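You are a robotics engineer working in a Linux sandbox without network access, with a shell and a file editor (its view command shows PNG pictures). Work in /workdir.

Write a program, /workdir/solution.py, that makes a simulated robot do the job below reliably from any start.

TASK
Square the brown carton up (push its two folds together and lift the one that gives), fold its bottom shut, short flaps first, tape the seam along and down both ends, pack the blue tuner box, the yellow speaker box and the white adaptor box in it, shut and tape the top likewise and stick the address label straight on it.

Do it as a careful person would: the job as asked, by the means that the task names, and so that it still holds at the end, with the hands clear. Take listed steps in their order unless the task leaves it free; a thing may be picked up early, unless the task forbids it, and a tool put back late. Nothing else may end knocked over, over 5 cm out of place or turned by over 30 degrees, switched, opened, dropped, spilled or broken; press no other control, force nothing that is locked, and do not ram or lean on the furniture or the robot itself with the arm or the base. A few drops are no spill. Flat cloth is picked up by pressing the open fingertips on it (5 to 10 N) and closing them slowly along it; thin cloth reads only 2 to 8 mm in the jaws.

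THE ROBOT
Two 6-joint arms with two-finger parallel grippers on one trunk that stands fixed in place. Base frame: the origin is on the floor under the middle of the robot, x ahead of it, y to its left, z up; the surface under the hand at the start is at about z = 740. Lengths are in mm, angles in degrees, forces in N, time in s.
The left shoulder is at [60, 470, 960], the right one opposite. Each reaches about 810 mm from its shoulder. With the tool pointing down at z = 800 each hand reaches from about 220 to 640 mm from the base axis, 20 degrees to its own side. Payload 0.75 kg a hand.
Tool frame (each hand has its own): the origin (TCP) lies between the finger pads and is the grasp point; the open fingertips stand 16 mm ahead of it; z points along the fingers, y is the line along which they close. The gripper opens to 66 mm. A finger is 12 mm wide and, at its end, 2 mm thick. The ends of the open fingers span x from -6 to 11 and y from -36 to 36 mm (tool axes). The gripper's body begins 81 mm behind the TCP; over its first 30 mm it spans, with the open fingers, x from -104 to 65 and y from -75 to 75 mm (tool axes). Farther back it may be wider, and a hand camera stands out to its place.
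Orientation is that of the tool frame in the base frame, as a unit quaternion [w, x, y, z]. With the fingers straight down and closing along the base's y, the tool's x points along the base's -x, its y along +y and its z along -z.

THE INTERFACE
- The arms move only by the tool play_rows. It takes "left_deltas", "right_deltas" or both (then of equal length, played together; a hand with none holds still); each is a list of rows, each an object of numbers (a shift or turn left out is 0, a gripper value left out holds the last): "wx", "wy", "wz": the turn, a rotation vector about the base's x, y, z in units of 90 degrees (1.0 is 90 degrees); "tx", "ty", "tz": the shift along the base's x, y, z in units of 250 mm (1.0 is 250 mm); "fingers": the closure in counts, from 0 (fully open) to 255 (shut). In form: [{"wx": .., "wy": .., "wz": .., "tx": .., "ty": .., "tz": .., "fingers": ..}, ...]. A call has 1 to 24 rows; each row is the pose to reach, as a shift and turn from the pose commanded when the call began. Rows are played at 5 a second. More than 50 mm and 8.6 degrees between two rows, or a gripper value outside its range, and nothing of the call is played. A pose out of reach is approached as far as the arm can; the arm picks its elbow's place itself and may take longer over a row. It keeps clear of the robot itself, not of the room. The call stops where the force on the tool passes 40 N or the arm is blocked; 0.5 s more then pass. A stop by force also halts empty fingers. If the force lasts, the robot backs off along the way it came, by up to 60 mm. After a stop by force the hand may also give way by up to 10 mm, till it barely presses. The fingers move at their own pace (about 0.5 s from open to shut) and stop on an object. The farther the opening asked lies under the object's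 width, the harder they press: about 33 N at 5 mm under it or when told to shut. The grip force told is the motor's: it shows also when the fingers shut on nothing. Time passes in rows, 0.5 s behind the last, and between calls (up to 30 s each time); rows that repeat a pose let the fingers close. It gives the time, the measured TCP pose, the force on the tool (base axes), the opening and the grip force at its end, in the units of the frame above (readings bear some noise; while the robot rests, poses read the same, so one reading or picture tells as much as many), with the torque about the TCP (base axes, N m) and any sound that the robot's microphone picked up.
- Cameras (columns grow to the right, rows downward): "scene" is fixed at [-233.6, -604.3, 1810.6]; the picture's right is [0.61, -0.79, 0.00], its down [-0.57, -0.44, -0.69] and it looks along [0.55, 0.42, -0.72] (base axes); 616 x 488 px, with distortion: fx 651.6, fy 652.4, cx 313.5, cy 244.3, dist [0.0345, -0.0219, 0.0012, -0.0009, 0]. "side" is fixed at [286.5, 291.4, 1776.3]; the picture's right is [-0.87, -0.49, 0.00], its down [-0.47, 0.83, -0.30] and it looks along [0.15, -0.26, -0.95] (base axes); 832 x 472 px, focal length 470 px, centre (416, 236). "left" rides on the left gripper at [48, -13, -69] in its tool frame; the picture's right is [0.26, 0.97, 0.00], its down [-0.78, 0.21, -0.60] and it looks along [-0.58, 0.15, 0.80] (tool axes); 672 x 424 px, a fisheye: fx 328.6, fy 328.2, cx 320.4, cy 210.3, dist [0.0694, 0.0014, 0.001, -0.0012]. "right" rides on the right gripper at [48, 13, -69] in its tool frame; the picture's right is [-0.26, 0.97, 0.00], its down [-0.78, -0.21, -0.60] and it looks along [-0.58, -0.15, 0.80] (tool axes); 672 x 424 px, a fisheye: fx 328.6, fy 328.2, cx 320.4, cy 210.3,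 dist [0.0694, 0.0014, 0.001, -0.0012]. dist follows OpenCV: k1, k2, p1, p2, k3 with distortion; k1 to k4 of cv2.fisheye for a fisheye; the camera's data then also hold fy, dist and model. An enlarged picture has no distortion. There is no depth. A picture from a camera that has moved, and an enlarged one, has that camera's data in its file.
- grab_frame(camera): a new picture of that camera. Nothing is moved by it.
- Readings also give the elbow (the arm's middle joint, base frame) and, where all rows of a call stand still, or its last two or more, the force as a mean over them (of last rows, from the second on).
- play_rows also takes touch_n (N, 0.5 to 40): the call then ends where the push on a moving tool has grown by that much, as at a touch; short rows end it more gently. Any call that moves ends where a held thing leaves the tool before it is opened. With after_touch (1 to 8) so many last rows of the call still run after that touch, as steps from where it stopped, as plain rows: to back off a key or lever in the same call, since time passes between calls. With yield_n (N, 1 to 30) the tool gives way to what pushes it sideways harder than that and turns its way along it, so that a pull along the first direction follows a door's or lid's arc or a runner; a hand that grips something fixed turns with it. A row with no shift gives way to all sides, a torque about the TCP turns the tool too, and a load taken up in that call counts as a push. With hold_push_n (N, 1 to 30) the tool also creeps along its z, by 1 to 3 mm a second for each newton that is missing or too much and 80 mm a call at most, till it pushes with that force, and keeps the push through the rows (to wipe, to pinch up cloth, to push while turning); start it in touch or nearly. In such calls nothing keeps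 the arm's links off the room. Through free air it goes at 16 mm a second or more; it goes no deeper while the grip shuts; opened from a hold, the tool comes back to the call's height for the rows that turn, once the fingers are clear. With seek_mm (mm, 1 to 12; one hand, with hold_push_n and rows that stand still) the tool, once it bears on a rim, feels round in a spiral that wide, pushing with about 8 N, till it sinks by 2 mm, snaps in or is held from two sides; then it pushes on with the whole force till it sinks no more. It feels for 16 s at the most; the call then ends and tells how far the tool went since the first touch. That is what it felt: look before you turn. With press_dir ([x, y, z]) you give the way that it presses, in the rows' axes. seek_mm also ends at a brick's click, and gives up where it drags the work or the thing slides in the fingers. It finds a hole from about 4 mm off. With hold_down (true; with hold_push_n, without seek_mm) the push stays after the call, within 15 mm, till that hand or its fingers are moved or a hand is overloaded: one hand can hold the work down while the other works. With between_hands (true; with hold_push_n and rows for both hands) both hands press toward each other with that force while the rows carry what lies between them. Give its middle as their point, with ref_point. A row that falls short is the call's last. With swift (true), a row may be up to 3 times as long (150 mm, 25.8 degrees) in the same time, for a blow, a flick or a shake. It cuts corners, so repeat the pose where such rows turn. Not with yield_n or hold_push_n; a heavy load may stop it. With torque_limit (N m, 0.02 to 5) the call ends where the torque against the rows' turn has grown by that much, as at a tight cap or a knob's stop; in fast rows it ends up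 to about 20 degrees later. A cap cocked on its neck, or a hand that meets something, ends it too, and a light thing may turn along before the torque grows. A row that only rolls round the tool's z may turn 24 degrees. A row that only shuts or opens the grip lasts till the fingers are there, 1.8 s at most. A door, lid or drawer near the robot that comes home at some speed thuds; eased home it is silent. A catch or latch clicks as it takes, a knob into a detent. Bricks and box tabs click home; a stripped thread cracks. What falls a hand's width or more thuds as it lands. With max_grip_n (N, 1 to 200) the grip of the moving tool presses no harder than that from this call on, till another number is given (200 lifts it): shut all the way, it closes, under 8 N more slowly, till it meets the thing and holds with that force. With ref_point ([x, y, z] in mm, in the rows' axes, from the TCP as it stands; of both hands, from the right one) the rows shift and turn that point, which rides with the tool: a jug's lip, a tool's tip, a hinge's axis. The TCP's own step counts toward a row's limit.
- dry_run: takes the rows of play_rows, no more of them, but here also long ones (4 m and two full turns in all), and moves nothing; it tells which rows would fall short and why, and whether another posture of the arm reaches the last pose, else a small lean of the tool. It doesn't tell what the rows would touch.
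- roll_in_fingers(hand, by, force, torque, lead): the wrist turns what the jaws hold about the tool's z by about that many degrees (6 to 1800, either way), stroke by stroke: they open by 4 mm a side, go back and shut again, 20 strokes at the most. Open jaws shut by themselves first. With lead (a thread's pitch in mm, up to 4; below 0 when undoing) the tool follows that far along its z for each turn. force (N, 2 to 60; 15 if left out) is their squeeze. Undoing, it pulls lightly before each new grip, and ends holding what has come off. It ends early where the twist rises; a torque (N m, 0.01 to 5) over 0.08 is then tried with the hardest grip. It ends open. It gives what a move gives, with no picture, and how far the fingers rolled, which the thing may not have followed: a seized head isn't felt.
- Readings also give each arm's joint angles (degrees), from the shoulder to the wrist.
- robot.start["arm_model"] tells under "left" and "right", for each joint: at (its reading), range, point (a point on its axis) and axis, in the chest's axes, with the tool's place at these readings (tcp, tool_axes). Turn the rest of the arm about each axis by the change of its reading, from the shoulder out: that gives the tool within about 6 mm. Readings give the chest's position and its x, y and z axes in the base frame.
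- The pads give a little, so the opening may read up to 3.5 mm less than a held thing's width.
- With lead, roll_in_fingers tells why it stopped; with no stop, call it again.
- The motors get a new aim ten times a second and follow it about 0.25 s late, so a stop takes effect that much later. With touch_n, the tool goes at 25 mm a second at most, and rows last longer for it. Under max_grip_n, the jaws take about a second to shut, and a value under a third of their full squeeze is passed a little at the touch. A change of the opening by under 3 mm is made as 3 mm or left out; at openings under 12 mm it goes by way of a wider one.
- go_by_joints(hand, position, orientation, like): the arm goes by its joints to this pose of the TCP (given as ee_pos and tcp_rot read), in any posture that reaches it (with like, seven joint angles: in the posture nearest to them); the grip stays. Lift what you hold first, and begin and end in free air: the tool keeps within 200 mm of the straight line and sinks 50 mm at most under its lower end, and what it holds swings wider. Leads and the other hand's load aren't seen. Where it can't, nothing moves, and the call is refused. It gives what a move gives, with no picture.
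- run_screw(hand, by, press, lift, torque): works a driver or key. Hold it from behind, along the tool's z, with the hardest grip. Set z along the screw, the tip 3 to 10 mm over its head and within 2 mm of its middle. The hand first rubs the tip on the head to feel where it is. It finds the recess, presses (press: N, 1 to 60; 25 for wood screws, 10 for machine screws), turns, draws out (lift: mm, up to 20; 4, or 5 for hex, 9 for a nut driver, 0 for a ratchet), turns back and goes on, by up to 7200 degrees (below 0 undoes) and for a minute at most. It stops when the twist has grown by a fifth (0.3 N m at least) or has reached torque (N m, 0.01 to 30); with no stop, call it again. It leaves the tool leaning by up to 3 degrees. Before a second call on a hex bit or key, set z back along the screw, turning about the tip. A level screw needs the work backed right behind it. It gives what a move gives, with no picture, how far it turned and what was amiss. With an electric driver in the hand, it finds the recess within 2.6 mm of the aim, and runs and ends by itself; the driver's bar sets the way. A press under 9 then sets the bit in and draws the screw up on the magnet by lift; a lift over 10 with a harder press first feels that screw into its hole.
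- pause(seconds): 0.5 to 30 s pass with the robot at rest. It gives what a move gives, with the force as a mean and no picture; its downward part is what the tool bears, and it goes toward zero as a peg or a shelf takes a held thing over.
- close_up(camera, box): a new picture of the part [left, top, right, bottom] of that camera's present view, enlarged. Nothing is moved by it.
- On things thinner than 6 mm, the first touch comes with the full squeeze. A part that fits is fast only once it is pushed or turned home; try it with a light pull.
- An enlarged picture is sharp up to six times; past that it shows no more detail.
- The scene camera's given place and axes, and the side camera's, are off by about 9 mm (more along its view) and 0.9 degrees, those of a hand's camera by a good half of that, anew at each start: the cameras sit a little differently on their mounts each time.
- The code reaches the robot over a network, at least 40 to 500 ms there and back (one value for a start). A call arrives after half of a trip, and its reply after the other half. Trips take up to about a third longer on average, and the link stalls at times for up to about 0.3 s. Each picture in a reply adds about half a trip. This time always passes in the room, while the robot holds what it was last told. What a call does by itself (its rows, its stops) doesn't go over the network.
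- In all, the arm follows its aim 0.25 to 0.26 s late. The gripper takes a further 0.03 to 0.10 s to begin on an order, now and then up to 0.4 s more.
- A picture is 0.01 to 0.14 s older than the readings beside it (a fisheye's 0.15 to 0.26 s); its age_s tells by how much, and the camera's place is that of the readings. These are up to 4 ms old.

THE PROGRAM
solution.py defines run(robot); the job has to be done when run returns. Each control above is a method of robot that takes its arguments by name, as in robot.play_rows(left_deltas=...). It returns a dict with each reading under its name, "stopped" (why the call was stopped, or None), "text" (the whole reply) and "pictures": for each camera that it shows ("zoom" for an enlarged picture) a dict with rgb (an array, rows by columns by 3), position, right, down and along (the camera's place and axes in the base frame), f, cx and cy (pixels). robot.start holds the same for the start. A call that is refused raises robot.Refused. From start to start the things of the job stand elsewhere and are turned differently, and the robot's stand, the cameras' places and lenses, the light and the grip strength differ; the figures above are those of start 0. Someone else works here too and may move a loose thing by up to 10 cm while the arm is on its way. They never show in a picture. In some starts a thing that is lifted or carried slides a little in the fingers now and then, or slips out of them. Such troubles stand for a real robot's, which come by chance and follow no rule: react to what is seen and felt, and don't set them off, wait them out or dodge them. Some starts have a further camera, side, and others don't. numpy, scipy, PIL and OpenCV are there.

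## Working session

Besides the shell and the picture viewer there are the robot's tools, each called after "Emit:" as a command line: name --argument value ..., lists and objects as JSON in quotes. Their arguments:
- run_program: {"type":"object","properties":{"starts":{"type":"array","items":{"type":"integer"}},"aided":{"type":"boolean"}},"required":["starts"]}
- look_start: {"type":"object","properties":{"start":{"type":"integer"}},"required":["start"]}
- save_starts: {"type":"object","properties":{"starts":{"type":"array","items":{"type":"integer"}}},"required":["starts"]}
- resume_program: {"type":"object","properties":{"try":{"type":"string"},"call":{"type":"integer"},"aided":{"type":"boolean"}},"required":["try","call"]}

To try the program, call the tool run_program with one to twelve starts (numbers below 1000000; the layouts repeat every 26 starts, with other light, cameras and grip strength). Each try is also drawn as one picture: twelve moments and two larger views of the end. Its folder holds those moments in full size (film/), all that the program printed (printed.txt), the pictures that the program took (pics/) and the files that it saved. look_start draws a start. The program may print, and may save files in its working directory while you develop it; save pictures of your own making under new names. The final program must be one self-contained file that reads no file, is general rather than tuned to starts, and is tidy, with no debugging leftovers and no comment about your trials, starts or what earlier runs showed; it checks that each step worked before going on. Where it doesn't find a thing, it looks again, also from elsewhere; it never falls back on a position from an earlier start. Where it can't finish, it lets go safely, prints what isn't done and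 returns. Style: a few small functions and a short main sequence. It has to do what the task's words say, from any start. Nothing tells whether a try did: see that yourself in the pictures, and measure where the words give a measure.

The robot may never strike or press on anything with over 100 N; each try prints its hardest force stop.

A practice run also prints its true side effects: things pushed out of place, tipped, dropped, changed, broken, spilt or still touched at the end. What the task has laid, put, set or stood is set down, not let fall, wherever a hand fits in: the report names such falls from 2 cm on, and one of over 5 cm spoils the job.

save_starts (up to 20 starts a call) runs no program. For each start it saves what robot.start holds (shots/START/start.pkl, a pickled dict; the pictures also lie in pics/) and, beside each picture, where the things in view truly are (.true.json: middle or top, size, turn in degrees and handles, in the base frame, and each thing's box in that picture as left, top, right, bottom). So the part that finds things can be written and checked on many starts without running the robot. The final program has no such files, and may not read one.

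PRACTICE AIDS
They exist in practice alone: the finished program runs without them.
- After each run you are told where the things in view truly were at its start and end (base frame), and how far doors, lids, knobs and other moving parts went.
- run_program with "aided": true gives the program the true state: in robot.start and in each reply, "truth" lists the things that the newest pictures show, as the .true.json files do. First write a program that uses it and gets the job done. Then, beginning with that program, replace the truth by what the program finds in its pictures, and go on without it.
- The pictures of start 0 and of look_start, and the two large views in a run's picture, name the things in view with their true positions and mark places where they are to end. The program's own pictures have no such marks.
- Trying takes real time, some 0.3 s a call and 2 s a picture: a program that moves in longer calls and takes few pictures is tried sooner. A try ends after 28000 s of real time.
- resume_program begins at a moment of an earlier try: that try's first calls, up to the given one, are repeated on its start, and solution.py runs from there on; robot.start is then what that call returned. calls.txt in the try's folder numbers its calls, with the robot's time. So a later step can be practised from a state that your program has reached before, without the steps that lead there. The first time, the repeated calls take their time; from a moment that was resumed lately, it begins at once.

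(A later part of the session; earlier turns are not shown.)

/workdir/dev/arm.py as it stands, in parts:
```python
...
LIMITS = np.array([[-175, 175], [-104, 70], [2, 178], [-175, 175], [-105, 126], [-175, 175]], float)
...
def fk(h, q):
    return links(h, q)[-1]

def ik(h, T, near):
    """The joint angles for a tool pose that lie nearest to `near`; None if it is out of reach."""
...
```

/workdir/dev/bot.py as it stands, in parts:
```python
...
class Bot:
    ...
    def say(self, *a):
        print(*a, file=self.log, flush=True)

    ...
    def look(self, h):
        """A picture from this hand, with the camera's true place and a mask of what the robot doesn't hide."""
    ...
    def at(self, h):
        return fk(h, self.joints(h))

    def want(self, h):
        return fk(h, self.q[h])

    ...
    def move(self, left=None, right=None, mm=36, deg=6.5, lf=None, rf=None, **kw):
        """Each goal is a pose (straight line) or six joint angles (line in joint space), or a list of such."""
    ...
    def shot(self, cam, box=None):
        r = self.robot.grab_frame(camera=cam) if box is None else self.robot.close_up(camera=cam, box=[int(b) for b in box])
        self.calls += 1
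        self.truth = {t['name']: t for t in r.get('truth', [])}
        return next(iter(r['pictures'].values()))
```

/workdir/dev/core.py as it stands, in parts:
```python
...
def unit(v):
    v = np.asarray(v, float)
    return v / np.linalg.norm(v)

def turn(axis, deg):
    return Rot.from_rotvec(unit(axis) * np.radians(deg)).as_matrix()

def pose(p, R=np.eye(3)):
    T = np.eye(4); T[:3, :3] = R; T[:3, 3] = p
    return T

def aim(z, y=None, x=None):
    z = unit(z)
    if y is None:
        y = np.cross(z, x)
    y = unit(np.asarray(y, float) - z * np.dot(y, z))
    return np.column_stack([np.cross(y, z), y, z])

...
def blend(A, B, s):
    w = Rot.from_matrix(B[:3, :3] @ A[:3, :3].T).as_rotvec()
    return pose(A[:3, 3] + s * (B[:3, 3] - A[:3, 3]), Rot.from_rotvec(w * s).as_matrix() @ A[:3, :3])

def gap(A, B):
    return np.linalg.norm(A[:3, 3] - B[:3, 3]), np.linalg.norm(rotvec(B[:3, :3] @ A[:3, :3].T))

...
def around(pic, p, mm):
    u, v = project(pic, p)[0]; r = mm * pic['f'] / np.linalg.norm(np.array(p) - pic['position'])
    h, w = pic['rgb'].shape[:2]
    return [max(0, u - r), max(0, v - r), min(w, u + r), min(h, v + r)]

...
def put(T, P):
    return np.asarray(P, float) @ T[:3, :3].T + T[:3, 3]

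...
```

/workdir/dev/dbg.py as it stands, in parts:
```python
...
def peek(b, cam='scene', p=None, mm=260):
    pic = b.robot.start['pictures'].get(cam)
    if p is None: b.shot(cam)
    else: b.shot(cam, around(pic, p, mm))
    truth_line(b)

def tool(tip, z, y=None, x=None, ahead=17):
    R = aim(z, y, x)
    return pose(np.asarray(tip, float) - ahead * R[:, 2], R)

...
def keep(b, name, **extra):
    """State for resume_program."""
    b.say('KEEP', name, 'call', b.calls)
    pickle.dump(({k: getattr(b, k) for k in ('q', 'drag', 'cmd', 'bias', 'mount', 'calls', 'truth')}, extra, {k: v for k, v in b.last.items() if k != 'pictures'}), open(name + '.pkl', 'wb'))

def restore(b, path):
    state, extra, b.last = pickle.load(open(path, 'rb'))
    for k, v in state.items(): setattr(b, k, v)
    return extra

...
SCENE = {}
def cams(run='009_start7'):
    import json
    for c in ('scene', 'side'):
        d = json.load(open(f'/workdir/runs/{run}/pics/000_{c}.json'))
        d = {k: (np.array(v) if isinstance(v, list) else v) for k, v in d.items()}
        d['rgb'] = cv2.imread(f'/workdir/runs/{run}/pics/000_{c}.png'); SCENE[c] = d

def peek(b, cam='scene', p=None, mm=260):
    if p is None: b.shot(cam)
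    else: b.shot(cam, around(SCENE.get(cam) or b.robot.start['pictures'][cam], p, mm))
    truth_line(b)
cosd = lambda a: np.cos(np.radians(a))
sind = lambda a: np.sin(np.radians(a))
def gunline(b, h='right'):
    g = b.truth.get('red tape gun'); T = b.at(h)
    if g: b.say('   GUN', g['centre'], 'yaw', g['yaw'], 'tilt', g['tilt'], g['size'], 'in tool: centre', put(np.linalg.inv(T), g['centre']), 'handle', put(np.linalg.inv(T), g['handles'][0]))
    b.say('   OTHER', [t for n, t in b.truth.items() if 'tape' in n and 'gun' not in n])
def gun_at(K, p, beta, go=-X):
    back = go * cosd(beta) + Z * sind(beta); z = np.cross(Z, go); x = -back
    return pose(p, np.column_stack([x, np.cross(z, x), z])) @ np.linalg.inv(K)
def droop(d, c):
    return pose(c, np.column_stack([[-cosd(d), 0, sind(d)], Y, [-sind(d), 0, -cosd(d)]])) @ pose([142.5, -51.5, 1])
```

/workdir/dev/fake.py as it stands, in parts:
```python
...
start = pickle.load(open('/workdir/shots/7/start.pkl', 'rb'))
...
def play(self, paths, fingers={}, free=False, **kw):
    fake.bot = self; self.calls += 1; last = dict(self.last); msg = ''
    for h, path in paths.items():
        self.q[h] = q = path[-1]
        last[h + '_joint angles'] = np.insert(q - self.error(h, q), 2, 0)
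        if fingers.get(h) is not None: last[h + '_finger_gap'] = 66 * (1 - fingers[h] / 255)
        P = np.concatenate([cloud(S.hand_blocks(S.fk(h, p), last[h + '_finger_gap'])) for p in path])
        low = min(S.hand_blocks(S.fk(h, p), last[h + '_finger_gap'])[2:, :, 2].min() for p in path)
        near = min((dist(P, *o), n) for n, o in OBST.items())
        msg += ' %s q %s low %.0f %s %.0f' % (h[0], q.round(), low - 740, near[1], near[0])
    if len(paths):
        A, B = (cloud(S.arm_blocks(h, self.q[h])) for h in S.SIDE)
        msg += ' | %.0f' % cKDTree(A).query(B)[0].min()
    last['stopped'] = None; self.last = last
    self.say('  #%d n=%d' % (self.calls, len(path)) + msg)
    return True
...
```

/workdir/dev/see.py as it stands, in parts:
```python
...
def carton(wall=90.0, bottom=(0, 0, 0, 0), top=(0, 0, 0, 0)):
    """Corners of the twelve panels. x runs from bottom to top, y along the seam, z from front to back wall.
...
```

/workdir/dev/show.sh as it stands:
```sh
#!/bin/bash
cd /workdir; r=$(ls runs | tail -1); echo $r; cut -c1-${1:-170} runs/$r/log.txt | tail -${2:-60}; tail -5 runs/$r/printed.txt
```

```bash
cd /workdir/dev; ./show.sh 250 70 | grep -v 'TRUTH\|OTHER \[\]' | sed 's/ q \[.*\]//; s/\[307.*tool://';  python3 mont.py last '1[2-9]*zoom' -c 5 -s 0.5
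```

```text
018_start7
  #93 t=151 r [ 525. -101.  911.] err [ 147.4    0.3 -118. ] [-1.9 51.4 -0.5] F [-13.  -5.  -5.] gap 21.8 stopped in row 6 (right hand): the force on the tool passed its limit at 40 N (the reading 
  #94 t=153 r [ 518. -102.  893.] err [ 80.1  -0.4 -96.1] [-2.2 50.8 -0.8] F [-18.  -8.  -2.] gap 21.8 stopped in row 3 (right hand): the force on the tool passed its limit at 40 N (the reading 
  #95 t=157 r [444. -99. 962.] err [ 6.   2.4 11.5] [1.3 0.6 0.5] F [11.  6. -1.] gap 22.8  
  #96 t=159 r [ 415. -101.  962.] err [ 7.2  0.6 11.5] [ 1.3 -0.5  0.7] F [10.  6. -2.] gap 21.8  
   roller [ 418.9 -104.9  762.4]
   GUN [443.0, -106.0, 913.0] yaw -1.0 tilt 90  centre [-45.5  18.5  28. ] handle [ 29.3   3.4 -29.5]
  #98 t=161 r [415. -98. 961.] err [ 6.7  2.8 21.8] [ 2.3 -0.7  0.6] F [ 3. -0. 11.] gap 21.8  
  #99 t=163 r [385. -98. 961.] err [ 7.2  2.8 21.6] [ 2.2 -1.5  0.7] F [9. 5. 2.] gap 21.7  
   roller [392.4 -99.4 761.6]
   GUN [415.0, -105.0, 914.0] yaw 0.0 tilt 90  centre [-45.7  20.   25.6] handle [ 29.1   3.2 -30. ]
  #101 t=165 r [ 382. -100.  961.] err [4.3 1.1 6.1] [0.6 0.  1. ] F [  0.   0. -10.] gap 21.7  
  #102 t=169 r [ 510. -101.  920.] err [ 3.8  0.2 10.3] [ 1.1 -1.1  0.2] F [-16.  -6.  -3.] gap 21.7  
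   roller [ 387.  -107.1  763.7]
   GUN [504.0, -107.0, 867.0] yaw -176.0 tilt 89  centre [-43.1  20.2  25.8] handle [ 32.4   5.3 -29.4]
  #104 t=172 r [ 482. -100.  914.] err [5.1 1.  3.7] [ 0.9  0.4 -0.1] F [17.  7. -6.] gap 21.7  
   roller [ 354.  -106.3  760.4]
   GUN [472.0, -106.0, 860.0] yaw -176.0 tilt 89  centre [-43.9  18.9  26.9] handle [ 31.9   3.2 -28.7]
  #106 t=174 r [ 481. -100.  953.] err [ 4.4  1.2 -1.1] [ 0.8 -0.1  0.4] F [  0.   1. -10.] gap 21.7  
   roller [ 354.7 -107.6  798.6]
   GUN [473.0, -107.0, 900.0] yaw -175.0 tilt 89  centre [-43.5  19.5  25.4] handle [ 32.3   3.7 -29.7]
KEEP gun call 107
/workdir/runs/018_start7 5 (1680, 336)
```

View /tmp/m.png

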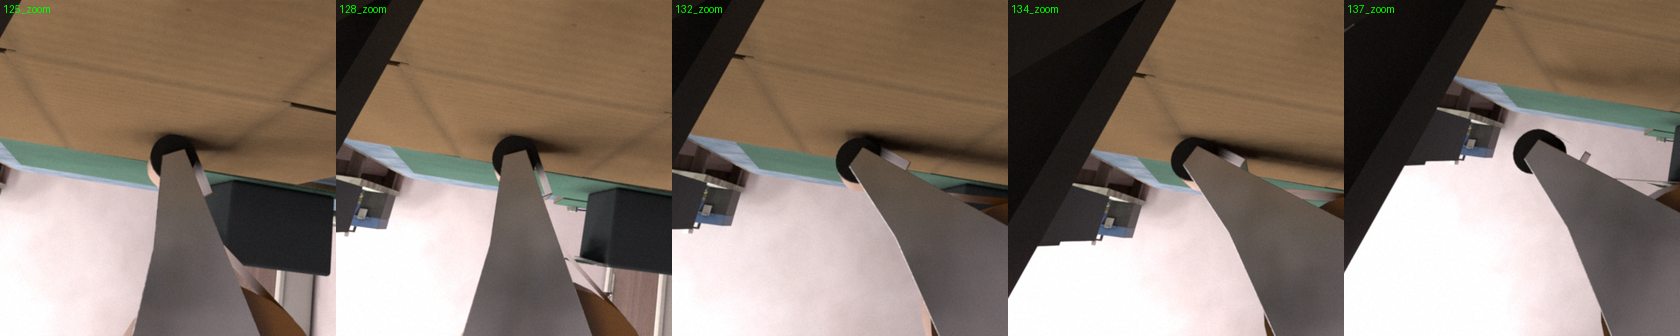

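```bash
cd /workdir/dev; cat > e10.py <<'EOF'
def run(robot):
    b = Bot(robot); restore(b, '/workdir/runs/018_start7/gun.pkl'); cams()
    K = droop(39, [-45, 19, 26]); gun = lambda p, beta: gun_at(K, p, beta)
    def see(mm=90):
        p = (b.at('right') @ K)[:3, 3]; b.say('   roller', p)
        b.shot('left', around(v, p, mm)); gunline(b)
    b.move(left=tool([400, 140, 860], [0, -0.5, -0.85], x=[0, 1, 0]), right=[gun([380, -110, 830], a) for a in (110, 95, 80)], deg=5, free=1)
    b.move(left=tool([400, 290, 900], [0, -0.6, -0.8], x=[0, 1, 0]), free=1)
    v = b.look('left')
    b.move(right=gun([400, 99, 790], 80), free=1)
    b.move(right=gun([400, 99, 748], 80), mm=6); see()
    b.move(right=gun([375, 99, 748], 80), mm=6); see()
    b.move(right=gun([345, 99, 748], 80), mm=6); see()
    b.move(right=gun([335, 99, 790], 80), mm=8); see()
    peek(b, 'scene', [400, 100, 760], 150)
    keep(b, 'gun')
EOF
./mk.sh core.py arm.py see.py bot.py steps.py dbg.py e10.py; python3 fake.py 2>&1 | grep '#\|Err' | cut -c1-155 | head -19
```

```text
  #108 n=12 l q [ 33.  20. 105.  38.  44. -83.] low 67 white 31 r q [ 36.   5. 106.  55.  44.  88.] low 191 feeder 119 | 184
  #109 n=5 l q [   8.    8.  118.   45.   57. -108.] low 164 white 84 | 350
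  #111 n=6 r q [ 53.  38.  61.  37.  39. 118.] low 215 feeder 207 | 155
  #112 n=8 r q [ 53.  40.  66.  43.  34. 111.] low 173 white 183 | 162
  #114 n=5 r q [ 55.  37.  71.  44.  31. 110.] low 173 white 183 | 163
  #116 n=6 r q [ 58.  34.  77.  44.  27. 111.] low 173 white 183 | 165
  #118 n=6 r q [ 59.  30.  75.  37.  31. 120.] low 180 white 189 | 155
```

Emit:
resume_program --try "018_start7" --call 107 --aided true

```text
start 7: the program ran to its end; ended at 195 s after 13 calls; force stops 2, the hardest at 40 N; side effects: spares gun is still touched; picture: runs/019_start7/film.png
truly, at the start (base frame, mm): brown carton middle [391.0, 70.0, 742.0], turned -90.0 degrees; blue tuner box middle [547.0, 318.0, 768.0], turned -86.0 degrees; brown carton inside top [346.0, 70.0, 829.0], turned -90.0 degrees; yellow speaker box middle [452.0, 317.0, 766.0], turned -89.0 degrees; white adaptor box middle [352.0, 316.0, 772.0], turned -92.0 degrees; address label middle [513.0, -354.0, 823.0], turned -95.0 degrees; brown carton back wall middle [391.0, -100.0, 752.0], turned to 178.0 degrees (shut 90.0, open 0.0); brown carton back bottom flap middle [298.0, -100.0, 752.0], turned to 0.1 degrees (shut 90.0, open 0.0); brown carton right wall middle [392.0, -135.0, 745.0], turned to 2.0 degrees (shut 90.0, open 0.0); brown carton right bottom flap middle [302.0, -136.0, 745.0], turned to -0.1 degrees (shut 90.0, open 0.0); brown carton back top flap middle [485.0, -99.0, 752.0], turned to 0.1 degrees (shut 90.0, open 0.0); order board middle [442.0, 317.0, 744.0], turned -89.0 degrees; brown carton right top flap middle [482.0, -135.0, 745.0], turned to -0.1 degrees (shut 90.0, open 0.0); brown carton front bottom flap middle [297.0, 69.0, 742.0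], turned to -0.0 degrees (shut 90.0, open 0.0); brown carton left wall middle [390.0, 105.0, 749.0], turned to 2.0 degrees (shut 90.0, open 0.0); brown carton left bottom flap middle [300.0, 105.0, 749.0], turned to 0.1 degrees (shut 90.0, open 0.0)
truly, at the end (base frame, mm): brown carton middle [396.0, 65.0, 742.0], turned -90.0 degrees; blue tuner box middle [547.0, 318.0, 768.0], turned -86.0 degrees; brown carton inside top [352.0, 64.0, 828.0], turned -90.0 degrees; yellow speaker box middle [452.0, 317.0, 766.0], turned -89.0 degrees; white adaptor box middle [352.0, 316.0, 772.0], turned -92.0 degrees; address label middle [513.0, -354.0, 823.0], turned -95.0 degrees; red tape gun middle [363.0, 100.0, 925.0], turned -28.0 degrees; order board middle [442.0, 317.0, 744.0], turned -89.0 degrees; brown carton left bottom flap middle [306.0, 99.0, 749.0], turned to 0.1 degrees (shut 90.0, open 0.0); brown carton left wall middle [396.0, 100.0, 749.0], turned to 2.0 degrees (shut 90.0, open 0.0); brown carton front bottom flap middle [302.0, 64.0, 742.0], turned to 0.1 degrees (shut 90.0, open 0.0); brown carton left top flap middle [486.0, 100.0, 749.0], turned to 0.1 degrees (shut 90.0, open 0.0); brown carton front top flap middle [490.0, 65.0, 742.0], turned to 0.2 degrees (shut 90.0, open 0.0); brown carton back bottom flap middle [303.0, -106.0, 752.0], turned to 0.1 degrees (shut 90.0, open 0.0); brown carton back wall middle [397.0, -105.0, 752.0], turned to 178.0 degrees (shut 90.0, open 0.0); brown carton right wall middle [397.0, -141.0, 745.0], turned to 2.0 degrees (shut 90.0, open 0.0)
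truly, parts that move: brown carton back wall turns from 90 (shut) to 0 (open) degrees: 178 at the start, 178 to 178 on the way, 178 at the end; brown carton back bottom flap turns from 90 (shut) to 0 (open) degrees: 0.1 at the start, 0.1 to 0.1 on the way, 0.1 at the end; brown carton right wall turns from 90 (shut) to 0 (open) degrees: 2 at the start, 2 to 2 on the way, 2 at the end; brown carton right bottom flap turns from 90 (shut) to 0 (open) degrees: -0.1 at the start, -0.1 to 0 on the way, 0 at the end; brown carton back top flap turns from 90 (shut) to 0 (open) degrees: 0.1 at the start, 0.1 to 0.4 on the way, 0.4 at the end; brown carton right top flap turns from 90 (shut) to 0 (open) degrees: -0.1 at the start, -0.1 to -0.1 on the way, -0.1 at the end; brown carton front bottom flap turns from 90 (shut) to 0 (open) degrees: -0 at the start, -0 to 0.1 on the way, 0.1 at the end; brown carton left wall turns from 90 (shut) to 0 (open) degrees: 2 at the start, 2 to 2 on the way, 2 at the end
```

```bash
cd /workdir/dev; ./show.sh 250 70 | grep -v 'TRUTH\|OTHER \[\]' | sed 's/ q \[.*\]//; s/\[307.*tool://';  python3 mont.py last '1[4-9]*zoom' -c 5 -s 0.5
```

```text
019_start7
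  #108 t=178 l [405. 142. 889.] err [ 5.3 -6.8 14.6] [-1.7 -0.9  0.4] F [ 2. -1. -5.] gap 66.0  
  #108 t=178 r [ 386.  -99. 1030.] err [7.5 1.5 3. ] [0.3 0.6 1.1] F [12.  8. -3.] gap 21.7  
  #109 t=180 l [398. 302. 914.] err [-1.5  2.   0.4] [ 0.  -0.1 -0.2] F [11. -4. -2.] gap 66.0  
  #111 t=183 r [393. 105. 993.] err [-4.9 -2.9  6.5] [ 0.5 -0.6 -0.1] F [-10. -13.  -6.] gap 21.7  
  #112 t=185 r [400. 113. 957.] err [ 1.2  5.3 12.5] [ 1.3 -0.6 -0.2] F [4. 6. 7.] gap 21.7  
   roller [403.4 108.8 760.4]
   GUN [428.0, 106.0, 910.0] yaw -10.0 tilt 88  centre [-45.2  19.3  25.8] handle [ 30.6   3.3 -29.2]
  #114 t=188 r [378. 113. 958.] err [ 4.9  4.8 13.7] [ 1.4 -1.5 -0.1] F [10. 11.  2.] gap 21.7  
   roller [385.2 108.7 761.6]
   GUN [407.0, 104.0, 911.0] yaw -11.0 tilt 88  centre [-46.6  18.7  24.8] handle [ 29.5   3.  -28.9]
  #116 t=191 r [348. 113. 958.] err [ 4.7  5.1 13.3] [ 1.4 -1.4 -0.2] F [ 9. 11.  3.] gap 21.7  
   roller [354.5 108.9 761.2]
   GUN [377.0, 104.0, 911.0] yaw -11.0 tilt 88  centre [-46.4  19.2  24.4] handle [ 29.7   2.3 -29.5]
  #118 t=194 r [335. 111. 970.] err [  1.7   3.1 -16.4] [-1.5  0.4 -0.1] F [  0.   1. -10.] gap 21.7  
   roller [335.2  96.9 774. ]
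   GUN [363.0, 100.0, 924.0] yaw -29.0 tilt 85  centre [-45.5  19.9  24. ] handle [ 30.5   3.1 -30.3]
KEEP gun call 120
/workdir/runs/019_start7 5 (1680, 336)
```

View /tmp/m.png

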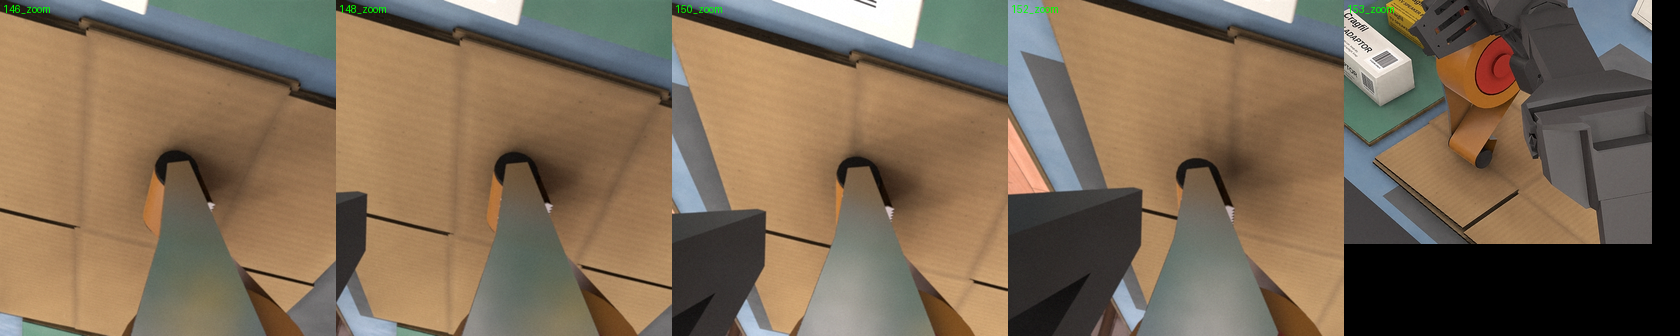

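```bash
cd /workdir
cd dev; cat >> dbg.py <<'EOF'
NAMES = ('front', 'left', 'back', 'right')
def true_carton(b, guess=None):
    """C, wall, bottom, top from the truth; angles not in view keep their last values."""
    t = b.truth; s = b.__dict__.setdefault('ts', dict(wall=2.0, bottom=[0] * 4, top=[0] * 4))
    for n in ('left', 'right', 'back'):
        w = t.get('brown carton %s wall' % n)
        if w: s['wall'] = w['now'] if n != 'back' else 180 - w['now']
    seen = ''
    for e in ('bottom', 'top'):
        for i, n in enumerate(NAMES):
            f = t.get('brown carton %s %s flap' % (n, e))
            if f: s[e][i] = f['now']
            seen += ' %s%.0f' % ('' if i else e[0] + ':', f['now']) if f else ' %s-' % ('' if i else e[0] + ':')
    M = carton(s['wall'], s['bottom'], s['top']).mean(1); A, B = [], []
    for i, n in enumerate(NAMES):
        for k, name in enumerate(('brown carton %s wall' % n if i else 'brown carton', 'brown carton %s bottom flap' % n, 'brown carton %s top flap' % n)):
            if name in t: A.append(M[3 * i + k]); B.append(t[name]['centre'])
    if len(A) < 4: b.say('   TRUE too few', seen); return None, s
    A, B = np.array(A), np.array(B); R = Rot.align_vectors(B - B.mean(0), A - A.mean(0))[0].as_matrix()
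    C = pose(B.mean(0) - R @ A.mean(0), R)
    b.say('   TRUE mid', put(C, M[::3].mean(0)).round(), 'x', (100 * R[:, 0]).round(), 'y', (100 * R[:, 1]).round(), 'wall %.1f' % s['wall'], seen, 'res %.1f' % np.abs(put(C, A) - B).max())
    return C, s

def watch(b, p=(420, 0, 860), mm=260, cam='scene'):
    b.shot(cam, around(SCENE.get(cam) or b.robot.start['pictures'][cam], p, mm))
    return true_carton(b)

def panel(i, wall=90.0, end=-1, angle=0.0):
    """Frame of a flap in the carton's frame: origin mid-hinge, x out along the flap, z toward its inner face."""
    lean = 170 * np.array([0, -np.cos(np.radians(wall)), np.sin(np.radians(wall))])
    ring = [np.array([0, -120., -85]), np.array([0, 120., -85])]; ring += [ring[1] + lean, ring[0] + lean]
    a, c = ring[i], ring[(i + 1) % 4]; inward = np.cross(X, unit(c - a))
    d = end * X * cosd(angle) + inward * sind(angle); n = inward * cosd(angle) - end * X * sind(angle)
    return pose((a + c) / 2 - 2 * inward + end * (50.7, 46.7)[i % 2] * X, np.column_stack([d, np.cross(n, d), n]))
EOF
cat > e11.py <<'EOF'
def run(robot):
    b = Bot(robot); restore(b, '/workdir/runs/014_start7/half.pkl'); cams()
    C, s = true_carton(b); R = C[:3, :3]; V = lambda *v: R @ np.array(v, float)
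    F = C @ panel(2, s['wall']); 
    z = V(cosd(35) * cosd(12), sind(35) * cosd(12), -sind(12))
    T = lambda d: tool(put(F, [86.5 - 28, 0, 0]) + V(0, 70, 0) - d * z, z, y=-Z)
    b.move(left=pose([380, 330, 1000], aim(-Z, Y)), right=pose([330, -280, 960], b.want('right')[:3, :3]), rf=120, free=1)
    b.move(right=pose(T(70)[:3, 3] + [0, 0, 80], T(70)[:3, :3]), free=1)
    b.move(right=T(70), free=1)
    b.move(right=T(0), mm=15); watch(b)
    b.move(right=[T(0)] * 3, rf=255)
    K = np.linalg.inv(T(0)) @ C
    def held(a, lift, dx):
        pivot = put(C, [137, 0, -89]); M = pose(pivot + [dx, 0, lift]) @ pose([0, 0, 0], turn(R[:, 1], a)) @ pose(-pivot)
        return M @ T(0)
    b.move(right=held(0, 40, 0), mm=12); watch(b)
    b.move(right=[held(20, 50, -30), held(45, 50, -80)], mm=20); watch(b)
    b.move(right=[held(70, 40, -130), held(90, 30, -160)], mm=20); watch(b)
    b.move(right=held(90, 0, -160), mm=8); watch(b)
    b.move(right=[held(90, 0, -160)] * 3, rf=120); watch(b)
    U = held(90, 0, -160)
    b.move(right=pose(U[:3, 3] - 60 * U[:3, 2], U[:3, :3]), mm=15); watch(b)
    keep(b, 'stand')
EOF
./mk.sh core.py arm.py see.py bot.py steps.py dbg.py e11.py; python3 fake.py 2>&1 | grep '#\|Err\|TRUE mid' | cut -c1-155 | head -19
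```

```text
   TRUE mid [410. -45. 780.] x [100.  -5.  -0.] y [  5. 100.  -0.] wall 25.0  b:- 0 0 -0 t:- 0 0 -0 res 0.5
  #73 n=16 l q [ 24.  -1. 103.   0.  78.  24.] low 49 yellow 5 r q [  7.  -7. 134.  63.  60.  64.] low 120 feeder 87 | 529
    if q is None or (q < LIMITS[:, 0]).any() or (q > LIMITS[:, 1]).any(): raise ValueError('%s out of reach %s %s' % (h, g[:3, 3], q))
ValueError: right out of reach [228.  -91.1 915.7] [ 56.5   3.6 157.6 180.5  59.8  54.9]
```

```bash
cd /workdir/dev; cat >> arm.py <<'EOF'

def inside(q):
    return q is not None and (q > LIMITS[:, 0]).all() and (q < LIMITS[:, 1]).all()

def follow(h, q, poses, step=12):
    """Joint angles along straight lines through these poses; None if a limit is met."""
    out = []
    for T in poses:
        A = fk(h, q); d, a = gap(A, T); n = int(max(d / 40, a / step)) + 1
        for i in range(n):
            q = ik(h, blend(A, T, (i + 1) / n), q)
            if not inside(q): return None
            out.append(q)
    return out

def posture(h, poses, near):
    """The posture at the first pose from which all the others can be followed, nearest to `near`."""
    best = None
    for seed in ([0, 0, 0, 0, 60, 0], [0, 0, 0, 0, -60, 0], [0, 0, 0, 90, 60, 0], [0, 0, 0, -90, 60, 0], [0, 0, 0, 90, -60, 0], [0, 0, 0, -90, -60, 0]):
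        q = ik(h, poses[0], np.array(seed, float))
        if q is None: return None
        q[[3, 5]] = (q[[3, 5]] + 180) % 360 - 180
        if inside(q) and follow(h, q, poses[1:]) is not None and (best is None or np.abs(q - near).sum() < np.abs(best - near).sum()): best = q
    return best
EOF
python3 - <<'EOF'
s=open('e11.py').read()
s=s.replace("z, y=-Z)","z, y=Z)")
a=s.index("    K = np"); c=s.index("    b.move(right=held(0, 40")
held=s[a:c]; s=s[:a]+s[c:]
s=s.replace("    b.move(left=pose([380",held+"    b.move(left=pose([380")
s=s.replace("b.move(right=pose(T(70)[:3, 3] + [0, 0, 80], T(70)[:3, :3]), free=1)","b.move(right=posture('right', [pose([0, 0, 80]) @ T(70), T(70), T(0), held(0, 40, 0), held(45, 50, -80), held(90, 30, -160)], b.q['right']), free=1)")
open('e11.py','w').write(s)
EOF
./mk.sh core.py arm.py see.py bot.py steps.py dbg.py e11.py; python3 fake.py 2>&1 | grep '#\|Err' | cut -c1-155 | head -19
```

```text
  #73 n=16 l q [ 24.  -1. 103.   0.  78.  24.] low 49 yellow 5 r q [  7.  -7. 134.  63.  60.  64.] low 120 feeder 87 | 529
ValueError: max() iterable argument is empty
```

```bash
cd /workdir/dev; cat >> dbg.py <<'EOF'
def show_ik(h, poses, q=None):
    q = np.array([0, 0, 0, 0, 60, 0.]) if q is None else q
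    for T in poses:
        n = ik(h, T, q); print('  ik', T[:3, 3].round(), (100 * T[:3, 2]).round(), n if n is None else n.round())
        q = q if n is None else n
EOF
sed -i "s/^    b.move(left=pose(\[380/    show_ik('right', [pose([0, 0, 80]) @ T(70), T(70), T(0), held(0, 40, 0), held(20, 50, -30), held(45, 50, -80), held(70, 40, -130), held(90, 30, -160)])\n&/" e11.py; ./mk.sh core.py arm.py see.py bot.py steps.py dbg.py e11.py; python3 fake.py 2>&1 | grep ' ik'
```

```text
  ik [228. -91. 916.] [ 83.  52. -21.] [  90.   17.  137. -115.   66. -113.]
  ik [228. -91. 836.] [ 83.  52. -21.] [  90.   35.  135. -120.   72.  -99.]
  ik [286. -55. 821.] [ 83.  52. -21.] [  79.   40.  125. -129.   68. -102.]
  ik [286. -55. 861.] [ 83.  52. -21.] [  79.   32.  127. -127.   64. -107.]
  ik [300. -57. 955.] [ 71.  52. -47.] [  72.    8.  124. -104.   32. -132.]
  ik [ 340.  -62. 1031.] [ 45.  54. -71.] [  58.    2.  105.  -11.   30. -220.]
  ik [ 403.  -68. 1052.] [ 11.  55. -82.] [  42.   15.   79.   23.   60. -242.]
  ik [ 467.  -73. 1029.] [-18.  57. -80.] [  33.   36.   49.   35.   85. -238.]
```

```bash
cd /workdir/dev; sed -i "/show_ik/d; s/z, y=Z)/z, y=-Z)/; s/-160)/-220)/g; s/-130)/-170)/; s/45, 50, -80/45, 50, -100/g" e11.py; ./mk.sh core.py arm.py see.py bot.py steps.py dbg.py e11.py; python3 fake.py 2>&1 | grep '#\|Err' | cut -c1-155
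```

```text
  #73 n=16 l q [ 24.  -1. 103.   0.  78.  24.] low 49 yellow 5 r q [  7.  -7. 134.  63.  60.  64.] low 120 feeder 87 | 529
  #74 n=39 r q [  90.   17.  137. -115.   66.   67.] low 113 feeder 152 | 367
  #75 n=3 r q [  90.   35.  135. -120.   72.   81.] low 36 oboard 293 | 401
  #76 n=5 r q [  79.   40.  125. -129.   68.   78.] low 21 oboard 252 | 362
  #78 n=3 r q [  79.   40.  125. -129.   68.   78.] low 21 oboard 255 | 362
  #79 n=4 r q [  79.   32.  127. -127.   64.   73.] low 31 oboard 257 | 345
  #81 n=9 r q [ 61.  -0. 107. -15.  30. -34.] low 84 feeder 268 | 294
  #83 n=8 r q [ 37.  24.  70.  36.  76. -60.] low 301 feeder 258 | 297
  #85 n=4 r q [ 37.  25.  74.  37.  71. -63.] low 271 feeder 233 | 292
  #87 n=3 r q [ 37.  25.  74.  37.  71. -63.] low 271 feeder 233 | 292
  #89 n=5 r q [ 32.  22.  70.  36.  80. -62.] low 281 feeder 237 | 335
```

```bash
cd /workdir/dev; sed -i "s/low %.0f %s %.0f' % (h\[0\], q.round(), low - 740,/low %.0f tip %.0f %s %.0f' % (h[0], q.round(), low - 740, P[:, 2].min() - 740,/" fake.py; sed -i "s/pose(\[330, -280, 960\]/pose([330, -280, 1020]/" e11.py; ./mk.sh core.py arm.py see.py bot.py steps.py dbg.py e11.py; python3 fake.py 2>&1 | grep '#\|Err' | cut -c1-155 | head -2
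```

```text
  #73 n=16 l q [ 24.  -1. 103.   0.  78.  24.] low 49 tip 13 yellow 5 r q [  7. -14. 128.  57.  67.  77.] low 124 tip 124 feeder 89 | 520
  #74 n=40 r q [  90.   17.  137. -115.   66.   67.] low 116 tip 111 feeder 160 | 367
```

Emit:
resume_program --try "014_start7" --call 72 --aided true

```text
start 7: the program ran to its end; ended at 154 s after 19 calls; force stops 1, the hardest at 40 N; side effects: none; picture: runs/020_start7/film.png
truly, at the start (base frame, mm): brown carton middle [391.0, 70.0, 742.0], turned -90.0 degrees; blue tuner box middle [547.0, 318.0, 768.0], turned -86.0 degrees; brown carton inside top [346.0, 70.0, 829.0], turned -90.0 degrees; yellow speaker box middle [452.0, 317.0, 766.0], turned -89.0 degrees; white adaptor box middle [352.0, 316.0, 772.0], turned -92.0 degrees; address label middle [513.0, -354.0, 823.0], turned -95.0 degrees; brown carton back wall middle [391.0, -100.0, 752.0], turned to 178.0 degrees (shut 90.0, open 0.0); brown carton back bottom flap middle [298.0, -100.0, 752.0], turned to 0.1 degrees (shut 90.0, open 0.0); brown carton right wall middle [392.0, -135.0, 745.0], turned to 2.0 degrees (shut 90.0, open 0.0); brown carton right bottom flap middle [302.0, -136.0, 745.0], turned to -0.1 degrees (shut 90.0, open 0.0); brown carton back top flap middle [485.0, -99.0, 752.0], turned to 0.1 degrees (shut 90.0, open 0.0); order board middle [442.0, 317.0, 744.0], turned -89.0 degrees; brown carton right top flap middle [482.0, -135.0, 745.0], turned to -0.1 degrees (shut 90.0, open 0.0); brown carton front bottom flap middle [297.0, 69.0, 742.0], turned to -0.0 degrees (shut 90.0, open 0.0); brown carton left wall middle [390.0, 105.0, 749.0], turned to 2.0 degrees (shut 90.0, open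 0.0); brown carton left bottom flap middle [300.0, 105.0, 749.0], turned to 0.1 degrees (shut 90.0, open 0.0)
truly, at the end (base frame, mm): brown carton middle [414.0, 32.0, 742.0], turned -93.0 degrees; blue tuner box middle [547.0, 318.0, 768.0], turned -86.0 degrees; brown carton inside top [369.0, 34.0, 828.0], turned -93.0 degrees; yellow speaker box middle [452.0, 317.0, 766.0], turned -89.0 degrees; white adaptor box middle [352.0, 316.0, 772.0], turned -92.0 degrees; address label middle [513.0, -354.0, 823.0], turned -95.0 degrees; order board middle [442.0, 317.0, 744.0], turned -89.0 degrees; brown carton back wall middle [406.0, -122.0, 818.0], turned to 155.0 degrees (shut 90.0, open 0.0); brown carton back bottom flap middle [312.0, -117.0, 817.0], turned to 0.1 degrees (shut 90.0, open 0.0); brown carton back top flap middle [499.0, -127.0, 817.0], turned to 0.1 degrees (shut 90.0, open 0.0); brown carton left wall middle [416.0, 76.0, 781.0], turned to 25.0 degrees (shut 90.0, open 0.0); brown carton left bottom flap middle [326.0, 81.0, 781.0], turned to 0.1 degrees (shut 90.0, open 0.0); brown carton right bottom flap middle [313.0, -161.0, 778.0], turned to -0.1 degrees (shut 90.0, open 0.0); brown carton left top flap middle [506.0, 71.0, 781.0], turned to 0.1 degrees (shut 90.0, open 0.0); yellow cloth middle [620.0, 534.0, 760.0], its own corners [[527.0, 603.0, 741.0], [562.0, 502.0, 741.0], [683.0, 439.0, 741.0], [613.0, 620.0, 758.0]], 22% lying open; brown carton front bottom flap middle [320.0, 37.0, 742.0], turned to 0.1 degrees (shut 90.0, open 0.0)
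truly, parts that move: brown carton back wall turns from 90 (shut) to 0 (open) degrees: 178 at the start, 94.8 to 178 on the way, 155 at the end; brown carton back bottom flap turns from 90 (shut) to 0 (open) degrees: 0.1 at the start, 0.1 to 0.1 on the way, 0.1 at the end; brown carton right wall turns from 90 (shut) to 0 (open) degrees: 2 at the start, 2 to 25 on the way, 25 at the end; brown carton right bottom flap turns from 90 (shut) to 0 (open) degrees: -0.1 at the start, -0.1 to -0.1 on the way, -0.1 at the end; brown carton back top flap turns from 90 (shut) to 0 (open) degrees: 0.1 at the start, 0.1 to 0.1 on the way, 0.1 at the end; brown carton right top flap turns from 90 (shut) to 0 (open) degrees: -0.1 at the start, -0.1 to -0.1 on the way, -0.1 at the end; brown carton front bottom flap turns from 90 (shut) to 0 (open) degrees: -0 at the start, -0 to 0.1 on the way, 0.1 at the end; brown carton left wall turns from 90 (shut) to 0 (open) degrees: 2 at the start, 2 to 85.2 on the way, 25 at the end
```

```bash
cd /workdir/dev; cat > sh.sh <<'EOF'
#!/bin/bash
# short log + montage of the last N pictures of the last run
cd /workdir; r=$(ls -t runs | head -1); echo $r
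sed 's/ q \[[^]]*\]//; s/  */ /g; s/\[ /[/g; s/\. / /g; s/\.\]/]/g' runs/$r/log.txt | grep -v "${3:-NOTHING}" | cut -c1-${4:-130} | tail -${2:-60}; tail -4 runs/$r/printed.txt
[ "${1:-8}" -gt 0 ] && python3 dev/mont.py ${r} $(ls runs/$r/pics | grep png | tail -${1:-8} | sed 's/.png//') -c 4 -s ${S:-0.55}
EOF
chmod +x sh.sh; ./sh.sh 7
```

```text
020_start7
 TRUE mid [410 -45 780] x [100 -5 -0] y [5 100 -0] wall 25.0 b:- 0 0 -0 t:- 0 0 -0 res 0.5
 #73 t=123 l [384 326 1007] err [4.1 -3.5 7.1] [1 -0.4 -1 ] F [-0 1 -5] gap 0.0 
 #73 t=123 r [333 -278 1029] err [2.6 2.1 8.7] [0.8 -0.7 0.2] F [2 2 -6] gap 35.0 
 #74 t=129 r [301 -339 886] err [-3 -0 1.5] [-0 0.1 -0.1] F [2 2 4] gap 35.0 
 #75 t=133 r [227 -92 918] err [-1.5 -0.7 2.8] [-0.2 -0.1 -0.1] F [0 2 3] gap 35.0 
 #76 t=135 r [225 -90 896] err [-2.8 0.6 59.9] [-0.4 -0 0.6] F [0 -6 4] gap 35.0 
 #77 t=136 r [226 -90 896] err [-60.3 -35.5 74.6] [-0.2 -0 0.3] F [1 -7 4] gap 35.0 
 TRUE mid [410 -45 780] x [100 -5 -0] y [5 100 -0] wall 25.0 b:0 0 0 -0 t:- - 0 -0 res 0.5
 #79 t=138 r [226 -90 895] err [-60.1 -35.3 74.3] [-0.2 -0.2 0.2] F [0 -6 4] gap 0.0 
 #80 t=140 r [226 -89 935] err [-60.4 -34.1 74 ] [-0.4 -0.3 0.5] F [-1 5 -7] gap 0.0 
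 TRUE mid [410 -45 780] x [100 -5 -0] y [5 100 -0] wall 25.0 b:0 0 0 -0 t:- - 0 -0 res 0.5
 #82 t=143 r [260 -96 1106] err [-59.4 -34.1 74.9] [0.4 -1.4 1 ] F [-1 1 -5] gap 0.0 
 TRUE mid [410 -45 780] x [100 -5 -0] y [5 100 -0] wall 25.0 b:0 0 0 -0 t:- 0 0 - res 0.5
 #84 t=146 r [347 -109 1104] err [-60 -36.7 74.8] [0.4 -1 0.1] F [-9 -7 -6] gap 0.0 
 TRUE mid [410 -45 780] x [100 -5 -0] y [5 100 -0] wall 25.0 b:0 0 0 -0 t:- 0 0 -0 res 0.5
 #86 t=148 r [348 -109 1076] err [-59 -36.4 76.3] [0.5 -0.8 0 ] F [2 2 4] gap 0.0 
 TRUE mid [410 -45 780] x [100 -5 -0] y [5 100 -0] wall 25.0 b:0 0 0 -0 t:- 0 0 -0 res 0.5
 #88 t=151 r [348 -109 1076] err [-59.2 -35.9 76.2] [0.6 -0.7 0.1] F [1 2 4] gap 35.0 
 TRUE mid [410 -45 780] x [100 -5 -0] y [5 100 -0] wall 25.0 b:0 0 0 -0 t:- 0 0 -0 res 0.5
 #90 t=153 r [360 -140 1122] err [-57.5 -32.8 74 ] [0.4 -0.7 0.2] F [1 0 -6] gap 35.0 
 TRUE mid [410 -45 780] x [100 -5 -0] y [5 100 -0] wall 25.0 b:- 0 0 -0 t:- 0 0 -0 res 0.5
KEEP stand call 91
/workdir/runs/020_start7 7 (1352, 536)
```

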